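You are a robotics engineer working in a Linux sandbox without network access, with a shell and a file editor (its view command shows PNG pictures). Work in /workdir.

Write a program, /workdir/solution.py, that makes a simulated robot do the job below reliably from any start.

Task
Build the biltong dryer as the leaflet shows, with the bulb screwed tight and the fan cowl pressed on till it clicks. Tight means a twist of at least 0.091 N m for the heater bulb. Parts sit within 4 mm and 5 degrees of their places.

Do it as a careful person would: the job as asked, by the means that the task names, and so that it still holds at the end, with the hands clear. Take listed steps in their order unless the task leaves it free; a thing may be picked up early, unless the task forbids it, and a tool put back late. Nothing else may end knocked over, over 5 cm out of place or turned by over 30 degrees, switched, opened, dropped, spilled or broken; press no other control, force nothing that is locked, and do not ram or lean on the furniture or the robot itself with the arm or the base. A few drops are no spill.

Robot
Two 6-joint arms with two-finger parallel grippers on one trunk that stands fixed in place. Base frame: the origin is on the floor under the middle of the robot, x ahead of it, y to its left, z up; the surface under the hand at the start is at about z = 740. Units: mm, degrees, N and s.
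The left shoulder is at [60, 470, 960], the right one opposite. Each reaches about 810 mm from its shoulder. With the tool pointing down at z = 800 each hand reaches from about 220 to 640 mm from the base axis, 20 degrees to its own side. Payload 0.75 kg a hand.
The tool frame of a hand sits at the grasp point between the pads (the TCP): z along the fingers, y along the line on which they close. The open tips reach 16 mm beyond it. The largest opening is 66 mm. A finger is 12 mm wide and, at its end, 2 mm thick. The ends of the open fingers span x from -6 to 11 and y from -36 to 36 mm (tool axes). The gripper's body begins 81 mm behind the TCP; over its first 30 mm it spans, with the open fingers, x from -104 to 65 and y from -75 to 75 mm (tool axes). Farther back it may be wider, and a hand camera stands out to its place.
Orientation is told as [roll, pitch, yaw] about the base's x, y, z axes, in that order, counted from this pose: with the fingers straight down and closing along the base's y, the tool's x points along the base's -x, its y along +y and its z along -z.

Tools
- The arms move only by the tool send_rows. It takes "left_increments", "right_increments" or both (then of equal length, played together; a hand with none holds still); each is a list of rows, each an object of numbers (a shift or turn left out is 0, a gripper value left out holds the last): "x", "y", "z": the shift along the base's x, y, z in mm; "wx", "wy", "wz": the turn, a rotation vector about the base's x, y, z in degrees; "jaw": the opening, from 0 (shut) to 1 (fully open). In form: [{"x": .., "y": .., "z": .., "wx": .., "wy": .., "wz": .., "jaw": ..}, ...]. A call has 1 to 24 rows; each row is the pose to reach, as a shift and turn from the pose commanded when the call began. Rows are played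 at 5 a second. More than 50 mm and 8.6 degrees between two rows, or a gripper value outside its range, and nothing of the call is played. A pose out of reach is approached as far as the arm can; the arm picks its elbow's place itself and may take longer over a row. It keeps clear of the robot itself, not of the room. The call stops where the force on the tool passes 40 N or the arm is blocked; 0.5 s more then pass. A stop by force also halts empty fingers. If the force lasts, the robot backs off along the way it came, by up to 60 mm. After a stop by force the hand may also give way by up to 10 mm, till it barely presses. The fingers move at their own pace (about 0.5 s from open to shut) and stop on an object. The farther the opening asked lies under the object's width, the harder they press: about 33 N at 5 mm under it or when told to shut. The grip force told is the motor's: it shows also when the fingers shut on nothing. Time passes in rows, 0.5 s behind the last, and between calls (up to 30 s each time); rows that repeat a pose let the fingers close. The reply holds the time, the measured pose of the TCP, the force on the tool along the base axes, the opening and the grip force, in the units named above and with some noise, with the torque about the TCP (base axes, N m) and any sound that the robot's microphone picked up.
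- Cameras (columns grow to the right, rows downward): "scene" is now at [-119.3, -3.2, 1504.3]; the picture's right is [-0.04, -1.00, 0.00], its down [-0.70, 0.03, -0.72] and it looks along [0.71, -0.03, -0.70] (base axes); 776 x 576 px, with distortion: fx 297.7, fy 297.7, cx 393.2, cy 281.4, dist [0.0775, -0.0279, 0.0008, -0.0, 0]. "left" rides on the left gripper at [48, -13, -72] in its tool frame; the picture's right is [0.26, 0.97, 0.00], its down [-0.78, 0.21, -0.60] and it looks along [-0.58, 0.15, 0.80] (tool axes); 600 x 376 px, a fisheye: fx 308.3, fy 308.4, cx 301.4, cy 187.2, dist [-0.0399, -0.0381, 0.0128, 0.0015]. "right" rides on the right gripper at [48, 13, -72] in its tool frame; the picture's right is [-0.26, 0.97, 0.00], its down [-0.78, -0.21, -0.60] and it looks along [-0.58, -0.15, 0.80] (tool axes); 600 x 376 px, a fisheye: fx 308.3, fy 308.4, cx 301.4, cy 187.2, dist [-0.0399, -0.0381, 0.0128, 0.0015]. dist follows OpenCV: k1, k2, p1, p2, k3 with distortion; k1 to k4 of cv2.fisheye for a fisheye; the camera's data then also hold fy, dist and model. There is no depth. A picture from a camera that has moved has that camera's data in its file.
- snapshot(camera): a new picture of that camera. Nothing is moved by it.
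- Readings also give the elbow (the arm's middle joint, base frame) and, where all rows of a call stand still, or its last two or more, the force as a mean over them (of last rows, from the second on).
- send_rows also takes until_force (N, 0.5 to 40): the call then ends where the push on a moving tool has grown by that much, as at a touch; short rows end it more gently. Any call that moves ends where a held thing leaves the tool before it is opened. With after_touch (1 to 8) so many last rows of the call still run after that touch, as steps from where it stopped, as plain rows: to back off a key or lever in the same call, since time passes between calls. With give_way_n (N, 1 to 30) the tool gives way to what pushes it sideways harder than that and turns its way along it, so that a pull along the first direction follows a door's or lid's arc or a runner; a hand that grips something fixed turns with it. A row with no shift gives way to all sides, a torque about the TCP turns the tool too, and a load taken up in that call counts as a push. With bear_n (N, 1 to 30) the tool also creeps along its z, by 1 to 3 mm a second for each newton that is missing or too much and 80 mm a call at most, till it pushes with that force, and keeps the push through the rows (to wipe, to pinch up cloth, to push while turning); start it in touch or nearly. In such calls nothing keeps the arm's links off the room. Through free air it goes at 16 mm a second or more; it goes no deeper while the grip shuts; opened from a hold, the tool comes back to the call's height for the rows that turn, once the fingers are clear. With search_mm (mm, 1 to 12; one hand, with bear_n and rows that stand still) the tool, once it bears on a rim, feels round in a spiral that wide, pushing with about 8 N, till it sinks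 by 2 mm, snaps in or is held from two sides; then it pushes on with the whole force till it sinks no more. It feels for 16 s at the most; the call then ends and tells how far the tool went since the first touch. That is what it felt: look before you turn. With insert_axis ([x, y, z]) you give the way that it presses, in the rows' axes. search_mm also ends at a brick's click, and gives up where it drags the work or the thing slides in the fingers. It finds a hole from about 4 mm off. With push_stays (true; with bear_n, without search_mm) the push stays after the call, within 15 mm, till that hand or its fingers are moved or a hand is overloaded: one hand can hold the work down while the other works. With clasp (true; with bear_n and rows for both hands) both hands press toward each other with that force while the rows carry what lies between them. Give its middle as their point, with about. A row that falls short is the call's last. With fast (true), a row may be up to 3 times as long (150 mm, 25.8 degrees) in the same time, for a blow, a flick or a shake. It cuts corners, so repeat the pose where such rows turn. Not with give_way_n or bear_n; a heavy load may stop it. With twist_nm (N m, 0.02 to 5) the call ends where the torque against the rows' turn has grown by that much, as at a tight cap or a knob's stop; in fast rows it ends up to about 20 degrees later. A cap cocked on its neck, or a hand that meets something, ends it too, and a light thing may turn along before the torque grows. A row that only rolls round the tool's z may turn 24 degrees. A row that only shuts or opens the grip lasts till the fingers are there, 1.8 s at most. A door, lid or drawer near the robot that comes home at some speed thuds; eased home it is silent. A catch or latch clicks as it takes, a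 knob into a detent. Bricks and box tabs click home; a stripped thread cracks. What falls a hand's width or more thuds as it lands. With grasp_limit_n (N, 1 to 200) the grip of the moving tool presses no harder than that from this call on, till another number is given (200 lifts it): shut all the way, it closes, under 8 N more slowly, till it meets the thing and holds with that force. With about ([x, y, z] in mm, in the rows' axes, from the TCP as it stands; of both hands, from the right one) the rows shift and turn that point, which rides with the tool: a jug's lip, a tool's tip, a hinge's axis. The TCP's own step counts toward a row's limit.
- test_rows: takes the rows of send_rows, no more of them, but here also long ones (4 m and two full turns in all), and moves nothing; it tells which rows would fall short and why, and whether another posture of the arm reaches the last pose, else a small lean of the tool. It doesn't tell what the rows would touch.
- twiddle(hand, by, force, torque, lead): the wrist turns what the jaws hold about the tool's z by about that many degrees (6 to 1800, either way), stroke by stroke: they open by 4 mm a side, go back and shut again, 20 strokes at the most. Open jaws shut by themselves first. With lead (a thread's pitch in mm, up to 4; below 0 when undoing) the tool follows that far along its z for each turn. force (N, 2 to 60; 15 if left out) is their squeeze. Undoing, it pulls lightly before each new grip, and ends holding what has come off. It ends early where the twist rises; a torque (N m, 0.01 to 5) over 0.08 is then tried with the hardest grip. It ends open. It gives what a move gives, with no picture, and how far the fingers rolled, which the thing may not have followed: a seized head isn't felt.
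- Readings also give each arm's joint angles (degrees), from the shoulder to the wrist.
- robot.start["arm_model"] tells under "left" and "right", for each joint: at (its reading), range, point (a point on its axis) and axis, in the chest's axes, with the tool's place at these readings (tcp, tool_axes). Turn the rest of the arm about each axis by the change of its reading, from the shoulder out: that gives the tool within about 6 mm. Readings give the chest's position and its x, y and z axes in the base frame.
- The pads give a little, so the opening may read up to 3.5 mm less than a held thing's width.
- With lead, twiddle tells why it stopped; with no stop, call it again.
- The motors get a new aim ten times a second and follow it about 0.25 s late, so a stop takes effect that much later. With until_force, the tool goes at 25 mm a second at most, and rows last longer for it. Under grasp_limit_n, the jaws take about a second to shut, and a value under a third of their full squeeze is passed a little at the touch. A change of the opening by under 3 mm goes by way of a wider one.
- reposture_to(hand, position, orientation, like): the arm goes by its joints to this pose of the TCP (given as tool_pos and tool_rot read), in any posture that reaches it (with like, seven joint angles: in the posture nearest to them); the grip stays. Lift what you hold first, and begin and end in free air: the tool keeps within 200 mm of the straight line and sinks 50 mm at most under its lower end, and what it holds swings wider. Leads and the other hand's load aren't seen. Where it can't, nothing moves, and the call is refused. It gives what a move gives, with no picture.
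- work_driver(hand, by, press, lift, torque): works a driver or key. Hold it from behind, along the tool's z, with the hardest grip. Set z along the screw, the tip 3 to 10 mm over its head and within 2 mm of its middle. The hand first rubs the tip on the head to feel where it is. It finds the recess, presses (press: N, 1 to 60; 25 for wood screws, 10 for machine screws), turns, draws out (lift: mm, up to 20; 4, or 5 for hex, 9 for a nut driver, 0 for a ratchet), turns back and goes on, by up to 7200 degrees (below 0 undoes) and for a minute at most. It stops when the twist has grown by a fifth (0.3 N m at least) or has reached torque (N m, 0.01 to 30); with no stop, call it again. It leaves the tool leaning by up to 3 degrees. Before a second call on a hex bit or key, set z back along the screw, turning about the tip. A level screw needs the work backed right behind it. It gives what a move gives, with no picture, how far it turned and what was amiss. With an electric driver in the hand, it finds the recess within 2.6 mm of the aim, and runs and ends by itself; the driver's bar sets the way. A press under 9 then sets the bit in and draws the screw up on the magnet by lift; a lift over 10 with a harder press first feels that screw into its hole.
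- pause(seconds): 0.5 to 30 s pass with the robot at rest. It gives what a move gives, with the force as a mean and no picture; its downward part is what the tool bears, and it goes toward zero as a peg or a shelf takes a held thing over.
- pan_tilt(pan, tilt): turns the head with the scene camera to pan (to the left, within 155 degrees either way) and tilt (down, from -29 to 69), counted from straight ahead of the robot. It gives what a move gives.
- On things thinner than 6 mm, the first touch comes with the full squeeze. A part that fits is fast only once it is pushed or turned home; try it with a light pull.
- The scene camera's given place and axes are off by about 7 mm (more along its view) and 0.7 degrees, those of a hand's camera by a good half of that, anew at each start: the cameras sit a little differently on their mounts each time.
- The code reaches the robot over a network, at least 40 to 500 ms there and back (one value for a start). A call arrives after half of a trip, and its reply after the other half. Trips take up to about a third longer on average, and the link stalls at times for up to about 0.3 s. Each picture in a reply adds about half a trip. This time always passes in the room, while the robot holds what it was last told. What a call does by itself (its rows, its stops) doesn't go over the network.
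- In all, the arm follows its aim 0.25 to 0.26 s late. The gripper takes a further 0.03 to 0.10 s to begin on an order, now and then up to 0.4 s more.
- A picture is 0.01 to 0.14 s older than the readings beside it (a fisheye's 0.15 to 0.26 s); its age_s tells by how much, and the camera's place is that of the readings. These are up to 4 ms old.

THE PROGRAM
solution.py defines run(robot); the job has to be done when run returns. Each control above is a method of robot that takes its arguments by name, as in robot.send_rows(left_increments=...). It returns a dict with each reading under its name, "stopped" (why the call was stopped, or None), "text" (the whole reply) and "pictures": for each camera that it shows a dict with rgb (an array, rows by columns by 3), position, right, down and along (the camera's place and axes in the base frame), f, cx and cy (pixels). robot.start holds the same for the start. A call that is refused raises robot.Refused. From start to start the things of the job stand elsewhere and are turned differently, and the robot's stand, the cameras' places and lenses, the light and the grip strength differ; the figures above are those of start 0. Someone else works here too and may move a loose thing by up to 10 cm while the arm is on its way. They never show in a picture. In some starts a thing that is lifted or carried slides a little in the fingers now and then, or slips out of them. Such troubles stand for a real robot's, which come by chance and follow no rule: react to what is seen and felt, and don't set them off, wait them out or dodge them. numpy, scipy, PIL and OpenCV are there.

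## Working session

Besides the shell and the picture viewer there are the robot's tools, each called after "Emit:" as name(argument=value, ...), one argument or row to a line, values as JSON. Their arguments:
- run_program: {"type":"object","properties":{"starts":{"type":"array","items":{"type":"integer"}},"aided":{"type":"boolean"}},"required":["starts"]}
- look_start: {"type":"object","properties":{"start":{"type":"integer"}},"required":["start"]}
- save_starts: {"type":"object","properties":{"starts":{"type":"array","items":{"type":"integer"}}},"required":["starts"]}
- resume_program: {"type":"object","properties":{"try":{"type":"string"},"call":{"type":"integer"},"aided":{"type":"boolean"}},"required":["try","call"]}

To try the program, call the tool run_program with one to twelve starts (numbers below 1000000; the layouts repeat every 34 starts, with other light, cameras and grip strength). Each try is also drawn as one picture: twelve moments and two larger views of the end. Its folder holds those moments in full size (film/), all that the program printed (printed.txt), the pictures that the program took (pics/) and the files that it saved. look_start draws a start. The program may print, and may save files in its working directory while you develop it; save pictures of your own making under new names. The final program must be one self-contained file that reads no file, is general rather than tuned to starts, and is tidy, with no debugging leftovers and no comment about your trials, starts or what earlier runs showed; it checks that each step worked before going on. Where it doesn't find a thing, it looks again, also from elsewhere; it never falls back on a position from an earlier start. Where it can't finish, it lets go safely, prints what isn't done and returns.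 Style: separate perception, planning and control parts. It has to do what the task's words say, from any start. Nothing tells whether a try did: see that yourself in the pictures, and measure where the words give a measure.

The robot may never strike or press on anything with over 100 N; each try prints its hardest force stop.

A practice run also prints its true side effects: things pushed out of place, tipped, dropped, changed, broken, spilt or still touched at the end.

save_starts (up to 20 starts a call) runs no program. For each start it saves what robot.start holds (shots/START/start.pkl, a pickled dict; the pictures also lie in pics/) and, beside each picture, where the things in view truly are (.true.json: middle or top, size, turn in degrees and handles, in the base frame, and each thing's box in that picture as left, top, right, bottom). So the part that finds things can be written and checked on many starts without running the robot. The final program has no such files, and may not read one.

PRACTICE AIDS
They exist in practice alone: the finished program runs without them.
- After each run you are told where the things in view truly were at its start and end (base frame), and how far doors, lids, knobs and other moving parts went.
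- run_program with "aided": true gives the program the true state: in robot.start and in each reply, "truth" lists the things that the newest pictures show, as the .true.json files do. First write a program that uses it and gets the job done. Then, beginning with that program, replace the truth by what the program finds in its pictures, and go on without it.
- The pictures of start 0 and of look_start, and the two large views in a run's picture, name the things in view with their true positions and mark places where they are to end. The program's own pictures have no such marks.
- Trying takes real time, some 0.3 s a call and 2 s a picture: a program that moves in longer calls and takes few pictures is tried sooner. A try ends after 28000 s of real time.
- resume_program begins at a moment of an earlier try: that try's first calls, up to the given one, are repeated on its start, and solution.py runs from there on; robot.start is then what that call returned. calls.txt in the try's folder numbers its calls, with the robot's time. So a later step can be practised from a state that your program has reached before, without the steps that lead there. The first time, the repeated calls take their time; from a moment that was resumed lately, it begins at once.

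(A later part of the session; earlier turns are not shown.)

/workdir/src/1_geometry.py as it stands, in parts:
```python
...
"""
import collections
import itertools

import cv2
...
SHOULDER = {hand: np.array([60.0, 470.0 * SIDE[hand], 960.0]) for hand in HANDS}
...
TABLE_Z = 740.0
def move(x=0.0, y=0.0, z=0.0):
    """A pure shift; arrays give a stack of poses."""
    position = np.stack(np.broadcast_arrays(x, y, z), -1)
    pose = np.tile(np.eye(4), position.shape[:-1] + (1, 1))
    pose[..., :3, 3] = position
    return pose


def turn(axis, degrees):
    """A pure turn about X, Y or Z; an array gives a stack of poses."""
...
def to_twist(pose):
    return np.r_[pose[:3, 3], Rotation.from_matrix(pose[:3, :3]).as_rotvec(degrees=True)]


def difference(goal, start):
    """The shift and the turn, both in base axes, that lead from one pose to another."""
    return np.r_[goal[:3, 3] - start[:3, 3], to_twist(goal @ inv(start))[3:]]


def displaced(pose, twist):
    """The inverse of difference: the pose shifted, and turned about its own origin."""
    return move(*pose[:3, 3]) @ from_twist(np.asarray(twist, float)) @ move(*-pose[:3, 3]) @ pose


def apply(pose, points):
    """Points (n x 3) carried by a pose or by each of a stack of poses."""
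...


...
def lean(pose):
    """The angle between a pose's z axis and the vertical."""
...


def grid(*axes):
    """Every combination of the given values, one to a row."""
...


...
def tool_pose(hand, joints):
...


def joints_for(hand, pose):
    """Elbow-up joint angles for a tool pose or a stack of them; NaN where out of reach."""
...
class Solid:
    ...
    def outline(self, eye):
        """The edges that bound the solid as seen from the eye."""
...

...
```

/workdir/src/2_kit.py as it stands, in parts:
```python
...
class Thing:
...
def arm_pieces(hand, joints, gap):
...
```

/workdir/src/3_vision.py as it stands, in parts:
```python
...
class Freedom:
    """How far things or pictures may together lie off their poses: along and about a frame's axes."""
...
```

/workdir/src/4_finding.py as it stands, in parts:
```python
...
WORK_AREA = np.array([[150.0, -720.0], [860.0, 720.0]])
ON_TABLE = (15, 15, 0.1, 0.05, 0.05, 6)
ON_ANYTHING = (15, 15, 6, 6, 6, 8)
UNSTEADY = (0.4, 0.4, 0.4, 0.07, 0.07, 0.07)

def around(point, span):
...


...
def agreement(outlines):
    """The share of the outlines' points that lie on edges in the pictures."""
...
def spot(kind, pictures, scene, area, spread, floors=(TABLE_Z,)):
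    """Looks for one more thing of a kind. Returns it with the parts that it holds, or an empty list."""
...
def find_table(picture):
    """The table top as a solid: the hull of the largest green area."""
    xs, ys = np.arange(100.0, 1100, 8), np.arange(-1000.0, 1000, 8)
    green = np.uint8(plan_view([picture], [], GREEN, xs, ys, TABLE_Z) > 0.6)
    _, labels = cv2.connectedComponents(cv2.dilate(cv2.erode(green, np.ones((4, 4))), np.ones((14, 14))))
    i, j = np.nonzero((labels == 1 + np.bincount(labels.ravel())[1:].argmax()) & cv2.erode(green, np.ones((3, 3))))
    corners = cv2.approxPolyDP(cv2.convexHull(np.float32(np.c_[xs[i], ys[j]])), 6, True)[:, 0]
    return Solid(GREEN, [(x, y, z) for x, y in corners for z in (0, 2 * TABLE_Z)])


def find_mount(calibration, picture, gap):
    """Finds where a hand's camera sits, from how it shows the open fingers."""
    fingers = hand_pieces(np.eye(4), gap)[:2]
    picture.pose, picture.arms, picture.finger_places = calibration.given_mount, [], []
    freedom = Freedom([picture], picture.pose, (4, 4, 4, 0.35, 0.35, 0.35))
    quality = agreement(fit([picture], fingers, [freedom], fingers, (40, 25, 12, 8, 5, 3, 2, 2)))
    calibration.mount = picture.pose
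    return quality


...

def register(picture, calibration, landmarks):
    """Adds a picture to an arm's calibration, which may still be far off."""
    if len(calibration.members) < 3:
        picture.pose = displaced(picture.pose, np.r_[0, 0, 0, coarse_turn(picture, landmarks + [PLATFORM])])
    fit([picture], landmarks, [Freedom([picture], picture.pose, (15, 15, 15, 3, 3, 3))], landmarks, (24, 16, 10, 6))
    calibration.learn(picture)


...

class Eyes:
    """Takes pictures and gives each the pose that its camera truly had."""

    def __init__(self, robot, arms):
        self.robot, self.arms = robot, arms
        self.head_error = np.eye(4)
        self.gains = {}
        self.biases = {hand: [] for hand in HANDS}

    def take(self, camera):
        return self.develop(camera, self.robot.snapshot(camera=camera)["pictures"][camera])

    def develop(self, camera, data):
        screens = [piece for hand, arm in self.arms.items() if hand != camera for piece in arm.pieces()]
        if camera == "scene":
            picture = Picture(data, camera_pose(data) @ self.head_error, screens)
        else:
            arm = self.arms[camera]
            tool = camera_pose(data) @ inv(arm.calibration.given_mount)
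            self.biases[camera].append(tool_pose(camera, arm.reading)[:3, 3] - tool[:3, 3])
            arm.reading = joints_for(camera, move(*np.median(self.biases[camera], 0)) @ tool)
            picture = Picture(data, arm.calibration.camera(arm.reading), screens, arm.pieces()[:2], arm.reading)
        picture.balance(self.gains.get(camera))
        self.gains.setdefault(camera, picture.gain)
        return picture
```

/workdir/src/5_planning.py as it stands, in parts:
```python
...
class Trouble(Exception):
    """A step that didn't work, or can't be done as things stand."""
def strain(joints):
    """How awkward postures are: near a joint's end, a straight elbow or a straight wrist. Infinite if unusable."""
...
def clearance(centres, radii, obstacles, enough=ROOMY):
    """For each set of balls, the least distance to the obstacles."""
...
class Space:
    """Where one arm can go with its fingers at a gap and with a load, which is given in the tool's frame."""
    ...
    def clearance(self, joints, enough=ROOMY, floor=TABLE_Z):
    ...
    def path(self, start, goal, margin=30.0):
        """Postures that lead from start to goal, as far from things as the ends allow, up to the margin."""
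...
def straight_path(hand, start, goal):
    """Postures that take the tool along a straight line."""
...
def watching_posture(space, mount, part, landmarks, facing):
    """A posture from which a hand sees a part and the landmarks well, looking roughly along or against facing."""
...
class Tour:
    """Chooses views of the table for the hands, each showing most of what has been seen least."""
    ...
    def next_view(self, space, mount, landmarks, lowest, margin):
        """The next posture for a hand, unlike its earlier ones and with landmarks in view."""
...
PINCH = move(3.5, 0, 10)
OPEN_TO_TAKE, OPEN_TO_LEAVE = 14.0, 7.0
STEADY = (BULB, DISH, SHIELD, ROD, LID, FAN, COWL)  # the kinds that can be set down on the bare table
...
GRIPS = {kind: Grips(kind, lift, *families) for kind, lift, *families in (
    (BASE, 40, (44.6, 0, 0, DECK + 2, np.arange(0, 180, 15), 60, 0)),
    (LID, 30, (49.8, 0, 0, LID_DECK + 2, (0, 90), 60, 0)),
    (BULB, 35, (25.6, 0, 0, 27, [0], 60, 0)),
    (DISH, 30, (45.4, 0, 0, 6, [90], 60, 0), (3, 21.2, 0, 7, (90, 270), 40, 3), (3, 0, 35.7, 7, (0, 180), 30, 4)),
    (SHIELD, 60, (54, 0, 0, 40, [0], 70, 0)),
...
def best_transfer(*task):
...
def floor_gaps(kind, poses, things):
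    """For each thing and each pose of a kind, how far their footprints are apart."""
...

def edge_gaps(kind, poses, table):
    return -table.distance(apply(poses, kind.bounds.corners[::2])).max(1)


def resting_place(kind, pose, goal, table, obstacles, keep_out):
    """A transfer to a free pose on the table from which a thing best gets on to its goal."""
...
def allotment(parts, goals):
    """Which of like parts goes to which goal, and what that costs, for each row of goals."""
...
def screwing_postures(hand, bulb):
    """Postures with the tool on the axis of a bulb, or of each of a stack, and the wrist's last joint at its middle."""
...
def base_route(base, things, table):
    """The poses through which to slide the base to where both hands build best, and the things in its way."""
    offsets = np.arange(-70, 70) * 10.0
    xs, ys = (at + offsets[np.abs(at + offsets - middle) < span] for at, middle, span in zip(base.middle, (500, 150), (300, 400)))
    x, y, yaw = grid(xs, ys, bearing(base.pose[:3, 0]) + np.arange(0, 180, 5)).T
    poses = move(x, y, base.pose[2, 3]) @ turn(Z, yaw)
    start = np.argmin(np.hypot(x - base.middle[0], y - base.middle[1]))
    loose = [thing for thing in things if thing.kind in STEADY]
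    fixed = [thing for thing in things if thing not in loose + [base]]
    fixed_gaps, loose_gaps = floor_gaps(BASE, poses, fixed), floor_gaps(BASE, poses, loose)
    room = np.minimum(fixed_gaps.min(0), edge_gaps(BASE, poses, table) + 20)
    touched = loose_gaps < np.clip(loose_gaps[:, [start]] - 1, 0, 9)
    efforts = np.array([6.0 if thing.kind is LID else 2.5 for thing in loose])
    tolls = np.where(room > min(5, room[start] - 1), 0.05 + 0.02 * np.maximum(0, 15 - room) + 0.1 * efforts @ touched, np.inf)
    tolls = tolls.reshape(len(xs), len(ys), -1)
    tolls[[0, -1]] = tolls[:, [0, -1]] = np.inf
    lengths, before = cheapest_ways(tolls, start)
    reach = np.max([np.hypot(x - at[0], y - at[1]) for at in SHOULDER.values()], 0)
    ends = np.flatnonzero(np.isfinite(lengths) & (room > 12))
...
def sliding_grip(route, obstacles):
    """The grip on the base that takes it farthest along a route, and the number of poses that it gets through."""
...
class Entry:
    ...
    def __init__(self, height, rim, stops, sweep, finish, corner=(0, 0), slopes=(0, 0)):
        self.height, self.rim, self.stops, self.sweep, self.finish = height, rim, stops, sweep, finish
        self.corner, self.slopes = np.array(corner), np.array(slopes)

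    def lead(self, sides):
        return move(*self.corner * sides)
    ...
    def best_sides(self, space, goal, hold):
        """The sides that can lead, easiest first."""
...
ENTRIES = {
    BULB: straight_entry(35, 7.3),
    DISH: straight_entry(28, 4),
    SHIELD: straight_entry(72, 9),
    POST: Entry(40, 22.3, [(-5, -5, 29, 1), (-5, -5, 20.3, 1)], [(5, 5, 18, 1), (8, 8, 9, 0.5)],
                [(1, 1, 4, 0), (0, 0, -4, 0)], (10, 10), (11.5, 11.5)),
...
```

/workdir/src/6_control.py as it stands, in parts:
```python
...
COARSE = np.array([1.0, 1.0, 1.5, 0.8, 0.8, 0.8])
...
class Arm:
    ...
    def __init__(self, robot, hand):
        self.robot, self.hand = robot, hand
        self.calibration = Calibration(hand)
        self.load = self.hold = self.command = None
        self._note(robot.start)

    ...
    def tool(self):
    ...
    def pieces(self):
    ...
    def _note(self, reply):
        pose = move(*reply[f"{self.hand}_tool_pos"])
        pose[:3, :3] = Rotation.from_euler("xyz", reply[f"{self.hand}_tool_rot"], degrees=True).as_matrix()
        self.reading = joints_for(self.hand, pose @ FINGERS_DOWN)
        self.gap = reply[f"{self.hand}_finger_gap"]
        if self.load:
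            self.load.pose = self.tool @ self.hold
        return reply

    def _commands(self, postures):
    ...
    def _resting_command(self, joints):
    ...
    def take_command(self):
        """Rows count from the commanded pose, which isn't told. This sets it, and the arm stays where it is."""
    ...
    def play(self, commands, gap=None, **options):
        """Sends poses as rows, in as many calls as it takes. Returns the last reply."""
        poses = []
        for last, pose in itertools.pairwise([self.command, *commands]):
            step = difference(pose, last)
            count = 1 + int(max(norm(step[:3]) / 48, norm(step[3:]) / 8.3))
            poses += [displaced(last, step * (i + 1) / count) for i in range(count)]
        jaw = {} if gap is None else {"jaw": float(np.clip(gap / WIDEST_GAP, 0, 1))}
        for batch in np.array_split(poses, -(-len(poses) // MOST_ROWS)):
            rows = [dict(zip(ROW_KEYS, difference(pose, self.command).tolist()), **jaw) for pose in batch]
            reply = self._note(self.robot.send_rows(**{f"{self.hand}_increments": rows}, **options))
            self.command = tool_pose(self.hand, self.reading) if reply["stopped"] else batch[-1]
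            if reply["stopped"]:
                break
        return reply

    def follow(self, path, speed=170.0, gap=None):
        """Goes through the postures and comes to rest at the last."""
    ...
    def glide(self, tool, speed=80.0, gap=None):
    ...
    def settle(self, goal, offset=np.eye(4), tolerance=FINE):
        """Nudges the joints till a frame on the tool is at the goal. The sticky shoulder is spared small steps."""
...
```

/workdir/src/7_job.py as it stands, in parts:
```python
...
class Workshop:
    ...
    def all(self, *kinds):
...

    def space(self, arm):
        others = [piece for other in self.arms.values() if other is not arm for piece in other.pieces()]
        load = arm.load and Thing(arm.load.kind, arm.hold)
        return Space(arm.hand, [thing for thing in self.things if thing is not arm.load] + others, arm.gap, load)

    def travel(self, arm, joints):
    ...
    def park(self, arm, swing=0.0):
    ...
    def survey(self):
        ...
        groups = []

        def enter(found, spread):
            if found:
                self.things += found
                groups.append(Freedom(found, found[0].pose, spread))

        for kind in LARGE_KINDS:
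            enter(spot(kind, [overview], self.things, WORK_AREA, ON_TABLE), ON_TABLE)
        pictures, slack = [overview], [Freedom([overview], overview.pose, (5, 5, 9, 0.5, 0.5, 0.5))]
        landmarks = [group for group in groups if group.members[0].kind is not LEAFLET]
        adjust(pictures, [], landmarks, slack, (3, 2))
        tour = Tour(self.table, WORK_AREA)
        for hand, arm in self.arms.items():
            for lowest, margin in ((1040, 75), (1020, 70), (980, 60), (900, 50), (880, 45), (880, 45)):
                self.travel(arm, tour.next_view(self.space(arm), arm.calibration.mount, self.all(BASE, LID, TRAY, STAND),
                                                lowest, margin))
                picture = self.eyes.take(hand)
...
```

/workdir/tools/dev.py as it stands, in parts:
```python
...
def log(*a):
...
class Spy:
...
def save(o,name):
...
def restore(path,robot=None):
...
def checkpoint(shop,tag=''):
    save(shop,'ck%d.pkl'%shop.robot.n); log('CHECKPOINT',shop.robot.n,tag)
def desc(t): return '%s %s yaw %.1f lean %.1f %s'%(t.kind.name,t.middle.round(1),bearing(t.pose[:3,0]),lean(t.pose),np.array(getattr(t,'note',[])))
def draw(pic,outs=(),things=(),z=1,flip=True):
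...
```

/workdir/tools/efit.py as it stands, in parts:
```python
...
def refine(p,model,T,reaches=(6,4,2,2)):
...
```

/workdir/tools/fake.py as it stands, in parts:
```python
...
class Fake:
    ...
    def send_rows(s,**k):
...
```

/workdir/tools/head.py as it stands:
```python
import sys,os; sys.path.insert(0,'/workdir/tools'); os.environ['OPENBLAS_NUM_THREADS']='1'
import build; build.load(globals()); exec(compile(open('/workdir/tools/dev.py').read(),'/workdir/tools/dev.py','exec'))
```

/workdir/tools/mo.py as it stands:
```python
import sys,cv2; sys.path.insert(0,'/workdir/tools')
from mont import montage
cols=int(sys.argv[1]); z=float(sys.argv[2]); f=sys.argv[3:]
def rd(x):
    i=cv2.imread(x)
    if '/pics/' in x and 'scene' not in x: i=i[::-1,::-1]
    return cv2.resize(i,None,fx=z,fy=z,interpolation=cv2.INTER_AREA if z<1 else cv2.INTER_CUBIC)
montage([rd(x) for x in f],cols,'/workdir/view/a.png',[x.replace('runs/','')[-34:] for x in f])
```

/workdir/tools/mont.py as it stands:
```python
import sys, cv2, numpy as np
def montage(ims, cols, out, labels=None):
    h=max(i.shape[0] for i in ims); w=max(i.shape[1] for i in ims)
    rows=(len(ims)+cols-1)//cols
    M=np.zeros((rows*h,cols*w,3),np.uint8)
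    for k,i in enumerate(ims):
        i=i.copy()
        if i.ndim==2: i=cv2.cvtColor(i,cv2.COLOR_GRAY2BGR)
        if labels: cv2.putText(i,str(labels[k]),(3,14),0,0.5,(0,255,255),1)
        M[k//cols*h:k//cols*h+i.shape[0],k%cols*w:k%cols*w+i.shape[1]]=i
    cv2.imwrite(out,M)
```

View /workdir/view/a.png

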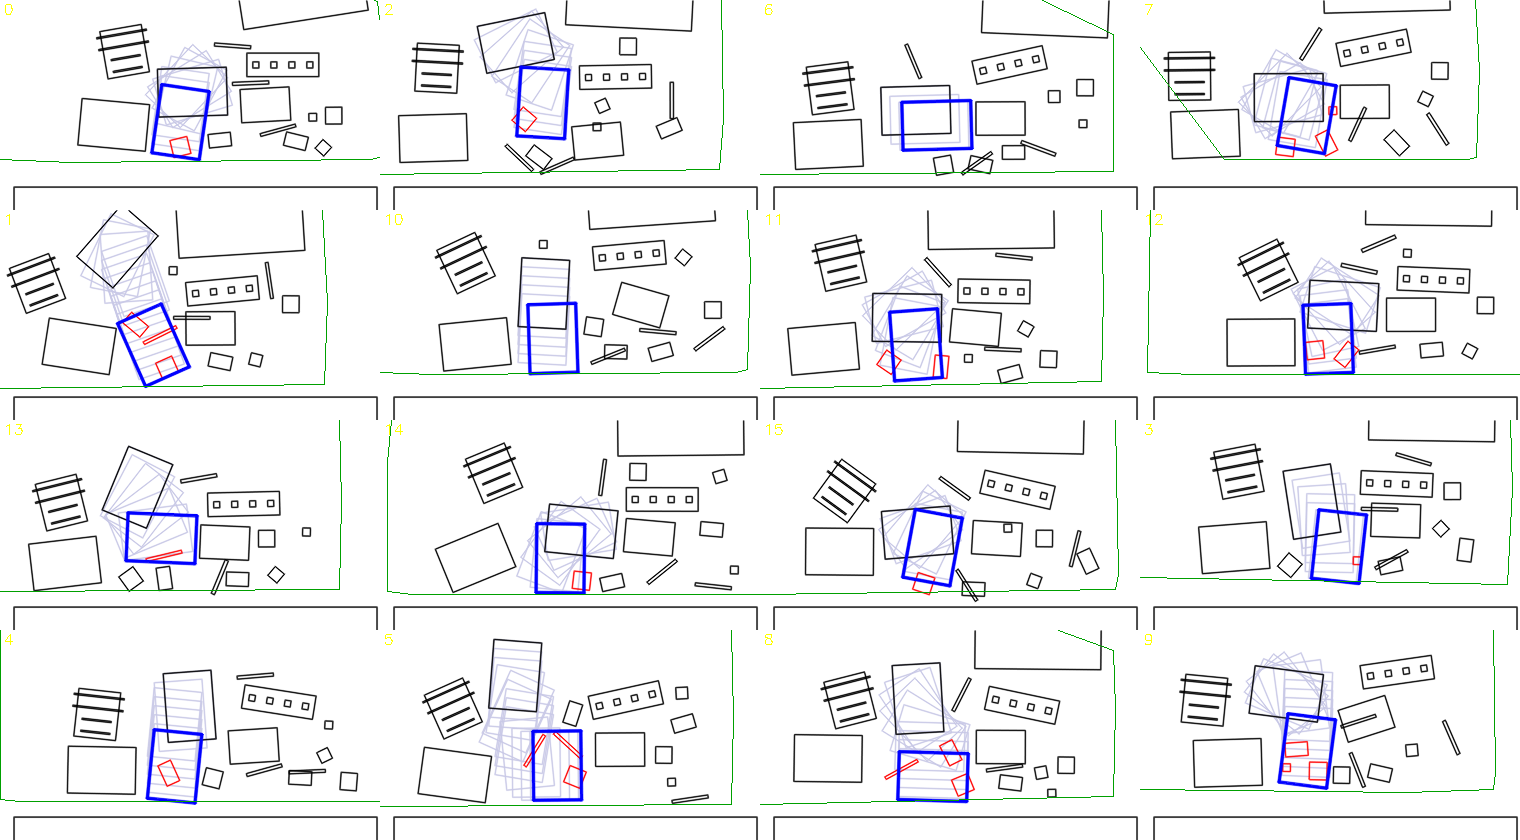

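```bash
cd /workdir && python - <<'E'
s=open('src/5_planning.py').read()
s=s.replace("edge_gaps(BASE, poses, table) + 20)","edge_gaps(BASE, poses, table) + 8)")
open('src/5_planning.py','w').write(s)
s=open('src/4_finding.py').read()
s=s.replace('''    i, j = np.nonzero((labels == 1 + np.bincount(labels.ravel())[1:].argmax()) & cv2.erode(green, np.ones((3, 3))))
''','''    areas = np.bincount(labels.ravel(), labels.ravel() > 0)
    i, j = np.nonzero((areas[labels] > areas.max() / 10) & cv2.erode(green, np.ones((3, 3))))
''').replace("the hull of the largest green area","the hull of the large green areas")
s=s.replace('''UNSTEADY = (0.4''','''ROUGHLY = (15, 15, 12, 2, 1, 6)
NUDGED = (5, 5, 0.7, 0.5, 0.5, 4)
IN_HAND = (3, 0.4, 3, 0.4, 3, 0.4)
UNSTEADY = (0.4''')
s=s.replace('''class Eyes:''','''def refine(group, pictures, scene, spread):
    """Lays things that move as one on close pictures. Where these don't show them, they stay and this is False."""
    poses = [thing.pose for thing in group]
    freedom = Freedom(group, group[0].pose @ move(*group[0].kind.bounds.middle), spread)
    if agreement(fit(pictures, group[:1], [freedom], scene, (14, 8, 5, 3, 2))) > 0.35:
        return True
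    for thing, pose in zip(group, poses):
        thing.pose = pose
    return False


def relate(part, frame, spread, hosts, pictures, scene):
    """Measures a part against the things that it goes onto, in its own hand's picture and in further ones.

    Returns how the hand's pose has to be corrected, and how well the part and its hosts were seen.
    """
    hand = Freedom([pictures[0], part], frame, (1.5, 1.5, 1.5, 0.2, 0.2, 0.2))
    freedoms = [hand, Freedom([part], frame, spread), Freedom(hosts, hosts[0].pose, (2, 2, 0.02, 0.01, 0.01, 1))]
    freedoms += [Freedom([picture], picture.pose, (1.5, 1.5, 1.5, 0.25, 0.25, 0.25)) for picture in pictures[1:]]
    landmarks = [host for host in hosts if host.kind in (BASE, LID)]
    outlines = fit(pictures, [part] + landmarks, freedoms, scene, (14, 8, 5, 3, 2, 2))
    return (hand.frame @ inv(frame), agreement([outline for outline in outlines if outline.thing is part]),
            agreement([outline for outline in outlines if outline.thing is not part]))


class Eyes:''')
open('src/4_finding.py','w').write(s)
s=open('src/6_control.py').read()
s=s.replace('''        if self.load:
            self.load.pose = self.tool @ self.hold
        return reply
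''','''        if self.load and self.gap < max(self.held_gap - 6, self.held_gap / 3):
            lost, self.load = self.load, None
            raise Trouble(f"the {lost.kind.name} slipped out of the fingers")
        if self.load:
            self.load.pose = self.tool @ self.hold
        return reply
''')
s=s.replace('''        self.gap = reply[f"{self.hand}_finger_gap"]
''','''        self.gap = reply[f"{self.hand}_finger_gap"]
        if reply.get("stopped"):
            self.command = tool_pose(self.hand, self.reading)
''')
s=s.replace('''            reply = self._note(self.robot.send_rows(**{f"{self.hand}_increments": rows}, **options))
            self.command = tool_pose(self.hand, self.reading) if reply["stopped"] else batch[-1]
            if reply["stopped"]:
''','''            reply = self.robot.send_rows(**{f"{self.hand}_increments": rows}, **options)
            self.command = batch[-1]
            if self._note(reply)["stopped"]:
''')
s=s.replace("self.load = self.hold = self.command = None","self.load = self.hold = self.held_gap = self.command = None")
s+='''
    def set_gap(self, gap):
        if abs(min(gap, WIDEST_GAP) - self.gap) > 1.5:
            self.play([self.command] * 2, gap)

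    def grip(self, thing, width):
        """Shuts the fingers on a thing, which they centre and square between them."""
        self.set_gap(0)
        if not max(width - 5, width / 5) < self.gap < width + 3:
            self.set_gap(max(width, self.gap) + OPEN_TO_TAKE)
            raise Trouble(f"the fingers missed the {thing.kind.name}")
        self.load, self.hold, self.held_gap = thing, inv(self.tool) @ thing.pose, self.gap

    def release(self):
        """Lets what the load stands on take its weight, and opens the fingers a little."""
        self.load = None
        self.play([self._resting_command(self.joints)] * 2)
        self.set_gap(self.gap + 1 + OPEN_TO_LEAVE)

    def carry(self, poses, speed):
        """Takes the load through poses that lie close together."""
        tools = [self.tool, *(poses @ inv(self.hold))]
        self.follow([self.joints] + [joints for a, b in itertools.pairwise(tools)
                                     for joints in straight_path(self.hand, a, b)[1:]], speed)
'''
open('src/6_control.py','w').write(s)

s=open('src/7_job.py').read()
s=s.replace('''            enter(spot(kind, [overview], self.things, WORK_AREA, ON_TABLE), ON_TABLE)
''','''            enter(spot(kind, [overview], self.things, WORK_AREA, ROUGHLY if kind is LEAFLET else ON_TABLE), ON_TABLE)
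''')
s=s.replace('''    def space(self, arm):
        others = [piece for other in self.arms.values() if other is not arm for piece in other.pieces()]
        load = arm.load and Thing(arm.load.kind, arm.hold)
        return Space(arm.hand, [thing for thing in self.things if thing is not arm.load] + others, arm.gap, load)
''','''    def all_but(self, *things):
        return [thing for thing in self.things if thing not in things]

    def other(self, arm):
        return next(other for other in self.arms.values() if other is not arm)

    def space(self, arm, gap=None, more=()):
        load = arm.load and Thing(arm.load.kind, arm.hold)
        return Space(arm.hand, self.all_but(arm.load) + self.other(arm).pieces() + list(more), gap or arm.gap, load)
''')
s+='''
    def look_for(self, kind, scene, area):
        """Takes more and more views of an area, till they show a thing of this kind that the scene lacks."""
        tour = Tour(self.table, area)
        for arm in self.arms.values():
            self.park(arm)
        pictures = [self.eyes.take("scene")]
        for arm in sorted(self.arms.values(), key=lambda arm: norm(area.mean(0) - SHOULDER[arm.hand][:2])) * 2:
            with contextlib.suppress(Trouble):
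                for _ in range(2):
                    self.travel(arm, tour.next_view(self.space(arm), arm.calibration.mount, [], 880, 45))
                    pictures.append(self.eyes.take(arm.hand))
            self.park(arm)
            found = spot(kind, pictures, scene, area, ON_ANYTHING, TABLE_Z + np.array([0, 14, 31]))
            if found:
                return found
        return []

    def find_again(self, thing):
        for area in (around(thing.middle, 150), WORK_AREA):
            found = self.look_for(thing.kind, self.all_but(thing), area)
            if found:
                thing.pose = found[0].pose
                return
        raise Trouble(f"the {thing.kind.name} is nowhere to be seen")

    def open_wide(self, arm):
        if self.space(arm, WIDEST_GAP).clearance(arm.joints) > 4:
            arm.set_gap(WIDEST_GAP)

    def take(self, thing, grip):
        """Looks at a thing from close by and grips it. Returns the arm."""
        arm, gap = self.arms[grip.hand], min(grip.width + OPEN_TO_TAKE, WIDEST_GAP)
        self.park(self.other(arm))
        above = joints_for(arm.hand, thing.pose @ grip.pose @ move(z=-grip.back_off))
        if self.space(arm).clearance(above) < 8:
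            arm.set_gap(gap)
        self.travel(arm, above)
        if not refine([thing], [self.eyes.take(arm.hand)], self.things, NUDGED):
            raise Trouble(f"the {thing.kind.name} isn't where it was")
        planned = thing.pose
        arm.set_gap(gap)
        arm.glide(planned @ grip.pose)
        arm.settle(planned @ grip.pose, tolerance=COARSE)
        arm.grip(thing, grip.width)
        slide = difference(arm.hold @ grip.pose @ PINCH, PINCH) * [1, 0, 1, 0, 1, 0]
        arm.hold = displaced(PINCH, slide) @ inv(grip.pose @ PINCH)
        return arm

    def bring(self, thing, transfer, height):
        """Takes a thing, lifts it and holds it over the transfer's goal. Returns the arm."""
        arm = self.take(thing, transfer.grip)
        arm.glide(move(z=GRIPS[thing.kind].lift) @ arm.tool, 50)
        self.travel(arm, joints_for(arm.hand, move(z=height) @ transfer.goal @ inv(arm.hold)))
        return arm

    def leave(self, arm, grip):
        arm.release()
        arm.glide(arm.tool @ move(z=-grip.back_off))
        self.open_wide(arm)

    def set_aside(self, thing, goal, keep_out):
        """Puts a thing down on a free part of the table from which it can get on to its goal."""
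        transfer = resting_place(thing.kind, thing.pose, goal, self.table, self.all_but(thing), keep_out)
        arm = self.bring(thing, transfer, GRIPS[thing.kind].lift)
        fit([self.eyes.take(arm.hand)], [thing], [Freedom([thing], arm.tool @ PINCH, IN_HAND)], self.things, (14, 8, 5, 3, 2))
        arm.hold = inv(arm.tool) @ thing.pose
        arm.carry(move(z=[6]) @ transfer.goal, 80)
        arm.carry(move(z=[-3]) @ transfer.goal, 25)
        thing.pose = transfer.goal
        self.leave(arm, transfer.grip)
        if not refine([thing], [self.eyes.take(arm.hand)], self.things, NUDGED):
            self.find_again(thing)


class Builder:
    """Goes through the leaflet's steps."""

    def __init__(self, shop):
        self.shop = shop
        self.base, = shop.all(BASE)
        self.dryer = [self.base]

    def loose(self, *kinds):
        return [thing for thing in self.shop.all(*kinds) if thing not in self.dryer]

    def uncover(self, thing, keep_out):
        """Sets aside what lies on a thing."""
        for other in self.loose(*STEADY):
            if other is not thing and lies_on(other, thing):
                self.shop.set_aside(other, self.base.pose @ PLACES[other.kind][0], keep_out)

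    def set_base(self):
        """Clears a way, and slides the base to where both hands can work on it."""
        shop, base = self.shop, self.base
        route, in_way = base_route(base, shop.things, shop.table)
        keep_out = [Thing(BASE, pose) for pose in route[::-2]]
        for thing in in_way:
            self.uncover(thing, keep_out)
            if floor_gaps(BASE, route, [thing]).min() < 10:
                shop.set_aside(thing, route[-1] @ PLACES[thing.kind][0], keep_out)
        while len(route) > 1:
            grip, count = sliding_grip(route, shop.all_but(base))
            base.pose = min(base.pose @ turn(Z, [0, 180]), key=lambda pose: norm(pose - route[0]))
            arm = shop.take(base, grip)
            arm.carry(route[count - 1:0:-2][::-1], 80)
            base.pose, route = route[count - 1], route[count - 1:]
            shop.leave(arm, grip)
            if not refine([base], [shop.eyes.take(arm.hand)], shop.things, ON_TABLE):
                shop.find_again(base)

    def watch(self, arm, poses):
        """Brings the other hand's camera to where it sees the load, clear of where that is to go."""
        shop = self.shop
        watcher = shop.other(arm)
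        swept = [piece for joints in joints_for(arm.hand, poses @ inv(arm.hold)) for piece in arm_pieces(arm.hand, joints, arm.gap)]
        shop.travel(watcher, watching_posture(shop.space(watcher, more=swept), watcher.calibration.mount, arm.load,
                                              self.dryer[:1], arm.tool[:3, 1]))

    def sight(self, arm, place):
        """Measures how the load lies in the hand. Returns the pose of its place, as this arm has to aim for it."""
        shop, part = self.shop, arm.load
        pictures = [shop.eyes.take(hand) for hand in (shop.other(arm).hand, arm.hand)][::-1]
        part.pose = arm.tool @ arm.hold
        correction, _, _ = relate(part, arm.tool @ PINCH, IN_HAND, self.dryer, pictures, shop.things)
        arm.hold = inv(correction @ arm.tool) @ part.pose
        part.pose = arm.tool @ arm.hold
        return inv(correction) @ self.base.pose @ place

    def insert(self, arm, place):
        """Puts the load into its place, beginning anew from above wherever it doesn't go in."""
        part = arm.load
        entry = ENTRIES[part.kind]
        goal = self.base.pose @ place
        choices = entry.best_sides(self.shop.space(arm), goal, arm.hold)
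        self.watch(arm, goal @ [np.eye(4), *(entry.poses(entry.stops, sides)[0] for sides in choices)])

        def height():
            return apply(inv(goal) @ part.pose, grid(*zip(entry.corner, -entry.corner), [0]))[:, 2].max()

        for sides in itertools.islice(itertools.cycle(choices), 6):
            goal = self.sight(arm, place)
            for index, stop in enumerate(entry.poses(entry.stops, sides)):
                if index:
                    goal = self.sight(arm, place)
                arm.carry([goal @ stop], 30 if index else 100)
                arm.settle(goal @ stop @ entry.lead(sides), arm.hold @ entry.lead(sides), entry.tolerance)
            if entry.sweep:
                arm.carry(goal @ entry.poses(entry.sweep, sides), 30)
                goal = self.sight(arm, place)
            if not entry.sweep or height() < entry.rim - 3:
                arm.carry(goal @ entry.poses(entry.finish, sides), 40)
                if height() < 3:
                    return
            arm.carry([goal @ move(z=entry.height - height()) @ inv(goal) @ part.pose], 60)
        raise Trouble(f"the {part.kind.name} doesn't go in")

    def check(self, arm, part, place):
        shop = self.shop
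        pictures = [shop.eyes.take(hand) for hand in (arm.hand, shop.other(arm).hand)]
        part.pose = self.base.pose @ place
        middle = move(*part.kind.bounds.middle)
        relate(part, part.pose @ middle, (2, 2, 2, 2, 2, 2), self.dryer, pictures, shop.things)
        log('CHECK', part.kind.name, to_twist(inv(self.base.pose @ place @ middle) @ part.pose @ middle))
        part.pose = self.base.pose @ place

    def add(self, part, place):
        """Fetches a part, by way of the table if no one grip serves, and puts it in its place."""
        shop, height = self.shop, ENTRIES[part.kind].height
        self.uncover(part, [])
        transfer = best_transfer(part.kind, part.pose, self.base.pose @ place, height, shop.all_but(part))
        if transfer.cost > 9 and part.kind in STEADY:
            shop.set_aside(part, self.base.pose @ place, [])
            transfer = best_transfer(part.kind, part.pose, self.base.pose @ place, height, shop.all_but(part))
        if not np.isfinite(transfer.cost):
            raise Trouble(f"no grip takes the {part.kind.name} to its place")
        place = inv(self.base.pose) @ transfer.goal
        arm = shop.bring(part, transfer, height)
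        self.insert(arm, place)
        shop.leave(arm, transfer.grip)
        self.check(arm, part, place)
        self.dryer.append(part)

    def tighten(self, bulb):
        shop = self.shop
        arm = min(shop.arms.values(), key=lambda arm: strain(screwing_postures(arm.hand, bulb.pose)))
        shop.park(shop.other(arm))
        grip = inv(bulb.pose) @ tool_pose(arm.hand, screwing_postures(arm.hand, bulb.pose))
        shop.travel(arm, joints_for(arm.hand, move(z=45) @ bulb.pose @ grip))
        refine(self.dryer, [shop.eyes.take(arm.hand)], shop.things, ON_TABLE)
        arm.glide(bulb.pose @ grip, gap=36)
        arm.settle(bulb.pose @ grip)
        shop.eyes.take(arm.hand)
        for _ in range(2):
            arm._note(shop.robot.twiddle(hand=arm.hand, by=1080, torque=0.14, lead=3))
        arm.take_command()
        arm.glide(move(z=45) @ arm.tool)
        shop.open_wide(arm)
        refine(self.dryer, [shop.eyes.take(arm.hand)], shop.things, ON_TABLE)

    def build(self, kinds=PLACES):
        for kind in kinds:
            while places := PLACES[kind][sum(part.kind is kind for part in self.dryer):]:
                parts = self.loose(kind)
                self.add(parts[allotment(parts, self.base.pose @ places)[0][0]], places[0])
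'''
open('src/7_job.py','w').write(s)
s=open('src/5_planning.py').read()
s=s.replace('''def edge_gaps(''','''def lies_on(upper, lower):
    beads = upper.kind.beads
    return upper.middle[2] > lower.middle[2] + 4 and clearance(apply(upper.pose, beads[:, :3]), beads[:, 3], [lower]) < 4 \\
        and upper.pose[2, 3] > lower.pose[2, 3] + 4


def edge_gaps(''')
s=s.replace('''        self.corner, self.slopes = np.array(corner), np.array(slopes)
''','''        self.corner, self.slopes = np.array(corner), np.array(slopes)
        self.tolerance = np.array([1.2, 1.2, 0.9, 0.8, 0.8, 0.5] if sweep else [0.5, 0.5, 1.5, 0.8, 0.8, 0.6])
''')
open('src/5_planning.py','w').write(s)
s=open('src/1_geometry.py').read()
s=s.replace("import collections\n","import collections\nimport contextlib\n")
open('src/1_geometry.py','w').write(s)
E
cat > tools/trace.py <<'E'
# development tracing: wraps the program's functions with logging, overlays and checkpoints
import functools,glob
def shot(pics,outs,things,tag):
    ims=[draw(p,outs,things,2) for p in pics if p.fisheye][-2:]
    if ims: cv2.imwrite('o_%s_%s.jpg'%(''.join(c for c in pics[0].name if c.isdigit()).zfill(4),tag),np.hstack(ims))
_fit=fit; LAST={}
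def fit(pictures,things,freedoms,scene,reaches):
    o=_fit(pictures,things,freedoms,scene,reaches); who=sys._getframe(1).f_code.co_name
    if who not in('spot','register','adjust','find_mount'):
        log('  %s'%who,' '.join('%s:%s'%(t.kind.name[:5],'/'.join('%.2f(%d)'%(agreement([x]),len(x.points)) for x in o if x.thing is t)) for t in things),*[f.used.round(1) for f in freedoms[:3]]); shot(pictures,o,[],who)
    return o
def wrapm(cls,name,before=None,after=None):
    f=getattr(cls,name)
    def g(self,*a,**k):
        if before: before(self,*a,**k)
        r=f(self,*a,**k)
        if after: after(self,r,*a,**k)
        return r
    setattr(cls,name,g)
def _t(self,*a): log('TROUBLE',*a); Exception.__init__(self,*a)
Trouble.__init__=_t
def ck(b,tag): save(b,'ck%d.pkl'%b.shop.robot.n); log('CHECKPOINT',b.shop.robot.n,tag)
wrapm(Arm,'settle',None,lambda s,r,goal,offset=np.eye(4),tolerance=None:log('  settled',difference(goal,s.tool@offset).round(1)))
wrapm(Workshop,'take',lambda s,t,g:log('TAKE',desc(t),g.hand,'tilt %d'%lean(g.pose)))
wrapm(Workshop,'set_aside',lambda s,t,*a:log('ASIDE',desc(t)))
wrapm(Workshop,'bring',lambda s,t,tr,h:log('BRING cost %.1f'%tr.cost,tr.goal[:3,3].round()))
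wrapm(Builder,'sight',None,lambda s,r,arm,place:log('  SIGHT',to_twist(inv(r)@arm.load.pose).round(1)))
wrapm(Builder,'insert',None,lambda s,r,arm,place:log('INSERTED',to_twist(inv(s.base.pose@place)@arm.load.pose).round(1)))
wrapm(Builder,'add',None,lambda s,r,p,pl:ck(s,p.kind.name))
wrapm(Builder,'set_base',None,lambda s,r:ck(s,'base'))
wrapm(Builder,'tighten',None,lambda s,r,b:ck(s,'tight'))
def start_no(): return int(os.getcwd().split('start')[-1])
def resume(robot,path):
    o=restore(path,Spy(robot,int(path.split('ck')[-1][:-4]))); return o if isinstance(o,Builder) else Builder(o)
def guarded(f):
    def run(robot):
        try: f(robot)
        except Exception as e: log(traceback.format_exc()); print('EXC',repr(e))
    return run
E
cat > tools/lg.sh <<'E'
#!/bin/bash
# lg.sh RUN [from-pattern]: the log without plain calls
grep -v -E '^#[0-9]+ (snapshot|pan_tilt)' /workdir/runs/$1/log.txt | grep -v -E '^#.* gap [0-9.-]+ *$' | grep -v '^  settled' | cut -c1-${2:-200} | sed 's/  */ /g'
E
chmod +x tools/lg.sh
cat > solution.py <<'E'
exec(open('/workdir/tools/head.py').read()); exec(open('/workdir/tools/trace.py').read())
@guarded
def run(robot):
    b=resume(robot,'025_start4/ck41.pkl')
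    b.set_base(); b.build([BULB]); b.tighten(b.dryer[-1]); b.build([DISH,SHIELD,POST])
E
```

```text
(no output)
```

Emit:
resume_program(
  try="025_start4",
  call=41,
  aided=true,
)

```text
start 4: the program ran to its end; ended at 394 s after 170 calls; force stops 0; side effects: bd bulb is still touched; picture: runs/026_start4/film.png
truly, at the start (base frame, mm): dryer base middle [541.0, 18.0, 765.0], turned 4.0 degrees; corner post middle [569.0, -189.0, 845.0], turned -99.0 degrees; corner post middle [559.0, -249.0, 845.0], turned -99.0 degrees; corner post middle [550.0, -308.0, 845.0], turned -99.0 degrees; corner post middle [540.0, -367.0, 845.0], turned -99.0 degrees; notched pane middle [535.0, 323.0, 837.0], turned -96.0 degrees; mesh panel middle [456.0, 332.0, 837.0], turned -96.0 degrees; notched pane middle [575.0, 319.0, 837.0], turned -96.0 degrees; mesh panel middle [495.0, 327.0, 837.0], turned -96.0 degrees; hanging rod middle [328.0, -230.0, 745.0], turned -75.0 degrees; hanging rod middle [641.0, -200.0, 745.0], turned 94.0 degrees; hanging rod middle [324.0, -373.0, 763.0], turned 92.0 degrees; bulb shield middle [289.0, -510.0, 773.0], turned 177.0 degrees; drip dish middle [320.0, 88.0, 749.0], turned -66.0 degrees; drip dish middle [302.0, -349.0, 749.0], turned -3.0 degrees; dryer lid middle [330.0, 311.0, 754.0], turned -91.0 degrees
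truly, at the end (base frame, mm): dryer base middle [368.0, 50.0, 765.0], turned -15.0 degrees; corner post middle [569.0, -189.0, 845.0], turned -99.0 degrees; corner post middle [559.0, -249.0, 845.0], turned -99.0 degrees; corner post middle [550.0, -308.0, 845.0], turned -99.0 degrees; corner post middle [540.0, -367.0, 845.0], turned -99.0 degrees; notched pane middle [535.0, 323.0, 837.0], turned -96.0 degrees; mesh panel middle [456.0, 332.0, 837.0], turned -96.0 degrees; notched pane middle [575.0, 319.0, 837.0], turned -96.0 degrees; mesh panel middle [495.0, 327.0, 837.0], turned -96.0 degrees; hanging rod middle [328.0, -230.0, 745.0], turned -75.0 degrees; hanging rod middle [641.0, -200.0, 745.0], turned 94.0 degrees; hanging rod middle [324.0, -373.0, 763.0], turned 92.0 degrees; bulb shield middle [289.0, -510.0, 773.0], turned 177.0 degrees; drip dish middle [509.0, 538.0, 749.0], turned 90.0 degrees; drip dish middle [302.0, -349.0, 749.0], turned -3.0 degrees; dryer lid middle [330.0, 311.0, 754.0], turned -91.0 degrees
EXC Trouble("the bulb doesn't go in")
```

```bash
cd /workdir; tools/lg.sh 026_start4 260 | head -70
```

```text
ASIDE dish [324.3 88.9 750. ] yaw 114.5 lean 2.4 [0.71 0.83]
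BRING cost 0.0 [510. 540. 740.]
TAKE dish [324.3 88.9 750. ] yaw 114.5 lean 2.4 [0.71 0.83] left tilt 0
 refine dish:0.75(116) [-0.4 -1.7 0.4 -0.1 0.2 -0.4]
 set_aside dish:0.62(150) [-0. -0.3 0.2 -0.3 0.5 -0.1]
 refine dish:0.75(116) [ 0.2 2. 0.6 0.1 -0.1 0.2]
TAKE base [547.2 19.4 763.9] yaw 4.3 lean 0.0 [0.73 0.93] left tilt 29
 refine base:0.95(210) [-0.2 0.1 1.3 -0.1 0.1 0. ]
 refine base:0.69(206) [6.2 2.4 0.4 0. 0. 0.6]
CHECKPOINT 79 base
BRING cost 0.2 [374. 50. 781.]
TAKE bulb [ 484.9 -444.4 766.4] yaw -2.5 lean 0.8 [0.86 0.99] right tilt 19
 refine bulb:0.97(146) [-0.2 -0. 1.4 -0.6 -0.2 0.7]
 relate bulb:0.54(133)/0.92(48) base:0.95(155)/0.91(161) [-1.1 -0.1 -0.4 -0.2 -0. 0.1] [ 0.1 0.5 -0. -0.1 0.1 0. ] [ 0.2 -0.2 -0. -0. -0. 0.1]
 SIGHT [-1.5 4.3 38.2 0.5 0.5 -0. ]
 relate bulb:0.58(133)/0.91(43) base:0.87(174)/0.89(151) [-0.6 -0.1 -0.4 -0.2 -0. 0. ] [-0.1 0. 0.1 -0.1 0.3 0.1] [-0.3 -0.3 -0. -0. -0. 0.1]
 SIGHT [-0.1 0.4 16.4 -0.2 -0. 0.1]
 relate bulb:0.49(135)/0.92(48) base:0.95(158)/0.91(155) [-0.8 -0.3 -0.3 -0.2 -0. 0.1] [-0.2 -0. -0.1 0.1 2.6 -0. ] [ 0.3 0. -0. -0. -0. -0.1]
 SIGHT [-1.2 4.1 37.7 -0.8 0.3 0.2]
 relate bulb:0.53(134)/0.92(44) base:0.88(176)/0.88(151) [-0.5 -0.2 -0.6 -0.2 0. 0.1] [-0.2 0. 0.3 -0.1 0.9 0. ] [-0.1 -0. -0. -0. -0. 0. ]
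 SIGHT [-0.1 -0.1 16.3 -0.6 0.2 -0.1]
 relate bulb:0.50(133)/0.93(50) base:0.96(153)/0.93(152) [-0.8 -0.2 -0.4 -0.1 -0.1 0.1] [-0.1 0. -0.2 -0.1 1.2 0. ] [ 0. 0.1 -0. -0. -0. 0. ]
 SIGHT [-2.8 9.3 38.1 1.1 0.6 0.2]
 relate bulb:0.52(134)/0.92(48) base:0.94(167)/0.90(149) [-0.7 -0.3 -0.6 -0.2 0.1 0.1] [-0. -0. 0.1 -0.1 0.4 0. ] [-0.3 -0.2 -0. -0. -0. 0. ]
 SIGHT [-0.8 2.6 19.6 -0.3 0. -0.1]
 relate bulb:0.50(132)/0.93(51) base:0.95(151)/0.92(153) [-1.1 -0.3 -0.3 -0.1 0. 0.2] [-0.3 0. -0.4 -0.1 5.2 0.1] [ 0.3 0.2 -0. -0. -0. -0. ]
 SIGHT [-2.3 6.2 40.8 -3. 0.3 0.1]
 relate bulb:0.48(132)/0.92(48) base:0.89(166)/0.89(150) [-1. -0.1 -0.5 -0.1 0.1 0.1] [-0.2 0. 0.2 -0.1 0.8 0. ] [-0.1 0. -0. -0. -0. 0. ]
 SIGHT [-0.6 -0.3 15.7 -0.3 0.2 0.1]
 relate bulb:0.57(132)/0.93(52) base:0.96(155)/0.89(154) [-1.3 -0.3 -0.3 -0.1 0. 0.2] [-0.1 0.1 -0.2 0. 1.9 -0. ] [ 0.3 0.2 -0. -0. -0. -0.1]
 SIGHT [-2.5 6.5 39.7 0. 0.5 0.2]
 relate bulb:0.49(132)/0.93(50) base:0.90(166)/0.87(150) [-1. -0.1 -0.2 -0.2 0.1 0.2] [-0.2 -0. 0.3 0.1 0.8 -0. ] [-0. -0.3 -0. -0. -0. 0. ]
 SIGHT [-0. -0.1 14.8 -0.4 -0.4 0.2]
 relate bulb:0.60(132)/0.93(54) base:0.97(151)/0.85(152) [-1.3 -0.1 -0.2 -0.1 0. 0.2] [-0.2 -0.1 -0.3 0. 3.9 -0. ] [-0.1 0.6 -0. -0. -0. 0. ]
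 SIGHT [-1.6 6.3 40.3 -1.5 0.3 0.4]
 relate bulb:0.47(131)/0.93(51) base:0.93(170)/0.84(146) [-1.2 0.1 -0.2 -0.1 0.1 0.2] [-0.1 0.1 0.1 0.1 0.2 -0.1] [-0.1 -0.1 -0. -0. -0. 0.1]
 SIGHT [-0.5 0.3 14.7 0.1 -0. -0.1]
TROUBLE the bulb doesn't go in
Traceback (most recent call last):
 File "<string>", line 37, in run
 File "solution.py", line 5, in run
 b.set_base(); b.build([BULB]); b.tighten(b.dryer[-1]); b.build([DISH,SHIELD,POST])
 ~~~~~~~^^^^^^^^
 File "/workdir/src/7_job.py", line 287, in build
 self.add(parts[allotment(parts, self.base.pose @ places)[0][0]], places[0])
 ~~~~~~~~^^^^^^^^^^^^^^^^^^^^^^^^^^^^^^^^^^^^^^^^^^^^^^^^^^^^^^^^^^^^^^^^^^^
 File "<string>", line 16, in g
 File "/workdir/src/7_job.py", line 261, in add
 self.insert(arm, place)
 ~~~~~~~~~~~^^^^^^^^^^^^
 File "<string>", line 16, in g
 File "/workdir/src/7_job.py", line 238, in insert
 raise Trouble(f"the {part.kind.name} doesn't go in")
<run_path>.Trouble: the bulb doesn't go in
```

```bash
cd /workdir && grep -v snapshot runs/026_start4/log.txt | sed -n '/TAKE bulb/,$p' | grep -v relate | sed -n 12,42p | cut -c1-110; ls runs/026_start4/o_* | sed -n 8,9p; python tools/mo.py 1 0.6 $(ls runs/026_start4/o_* | sed -n 8p)
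```

```text
#89 send r 16 cpu0.0 t226.6 [373.4, 45.9, 861.4] F [-2.1, -2.2, -2.2] gap 24.0   
#90 send l 18 cpu0.4 t231.3 [309.4, 168.5, 948.2] F [-4.5, 4.3, -5.7] gap 65.7   
  SIGHT [-1.5  4.3 38.2  0.5  0.5 -0. ]
#93 send r 8 cpu0.1 t234.4 [372.0, 42.6, 839.1] F [-6.6, -9.0, -3.1] gap 24.0   
#94 send r 3 cpu0.0 t235.7 [372.7, 43.2, 841.6] F [-7.0, -11.6, -1.8] gap 24.0   
#95 send r 3 cpu0.0 t237.0 [372.2, 43.7, 841.4] F [-8.0, -14.1, -2.7] gap 24.0   
#96 send r 3 cpu0.0 t238.5 [370.9, 42.1, 839.1] F [-6.7, -10.2, -4.0] gap 24.0   
  settled [ 0.2  0.1  0.   0.2  0.1 -0. ]
  SIGHT [-0.1  0.4 16.4 -0.2 -0.   0.1]
#99 send r 7 cpu0.1 t241.3 [372.5, 43.9, 836.0] F [-8.6, -14.0, -3.1] gap 24.0   
#100 send r 3 cpu0.0 t242.8 [373.2, 44.0, 836.5] F [0.0, 1.6, -0.8] gap 24.0   
#101 send r 3 cpu0.0 t244.1 [372.2, 43.5, 836.1] F [1.8, 1.9, -0.7] gap 24.0   
#102 send r 3 cpu0.0 t245.4 [371.4, 42.9, 834.7] F [-7.7, -14.3, -2.7] gap 24.0   
#103 send r 3 cpu0.0 t246.8 [371.0, 42.7, 833.4] F [2.5, 4.1, -1.3] gap 24.0   
#104 send r 3 cpu0.0 t248.1 [371.8, 42.7, 833.5] F [2.2, 3.9, -3.5] gap 24.0   
#105 send r 3 cpu0.0 t249.5 [371.2, 43.0, 833.6] F [-6.1, -8.9, -4.2] gap 24.0   
#106 send r 3 cpu0.0 t250.9 [371.5, 43.1, 835.3] F [-5.5, -9.3, -1.5] gap 24.0   
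#107 send r 3 cpu0.0 t252.2 [371.5, 43.0, 834.4] F [-1.7, -2.2, -1.6] gap 24.0   
  settled [-0.7 -1.1 -1.1 -0.2  0.3 -0.2]
#108 send r 7 cpu0.0 t254.4 [372.7, 44.2, 830.8] F [-1.2, -1.0, 4.3] gap 24.0   
#109 send r 9 cpu0.0 t256.9 [373.0, 45.7, 861.1] F [9.0, 15.8, 0.3] gap 24.0   
  SIGHT [-1.2  4.1 37.7 -0.8  0.3  0.2]
#112 send r 8 cpu0.1 t260.0 [370.3, 40.7, 839.6] F [-4.6, -6.9, -1.3] gap 24.0   
#113 send r 3 cpu0.0 t261.3 [370.5, 41.8, 840.1] F [-4.5, -8.0, -3.1] gap 24.0   
#114 send r 3 cpu0.0 t262.6 [370.7, 41.2, 839.6] F [-6.0, -11.3, -4.0] gap 24.0   
  settled [-0.1 -0.1 -0.7 -0.3  0.1  0.2]
  SIGHT [-0.1 -0.1 16.3 -0.6  0.2 -0.1]
#117 send r 7 cpu0.1 t265.5 [372.1, 42.9, 836.9] F [-7.8, -13.6, -1.7] gap 24.0   
#118 send r 3 cpu0.0 t266.9 [372.1, 43.3, 837.1] F [-0.3, -1.9, -0.6] gap 24.0   
#119 send r 3 cpu0.0 t268.2 [372.3, 42.7, 835.5] F [2.5, 4.0, -0.7] gap 24.0   
#120 send r 3 cpu0.0 t269.5 [370.8, 42.4, 835.2] F [-4.7, -6.7, -1.4] gap 24.0   
runs/026_start4/o_0098_relate.jpg
runs/026_start4/o_0111_relate.jpg
```

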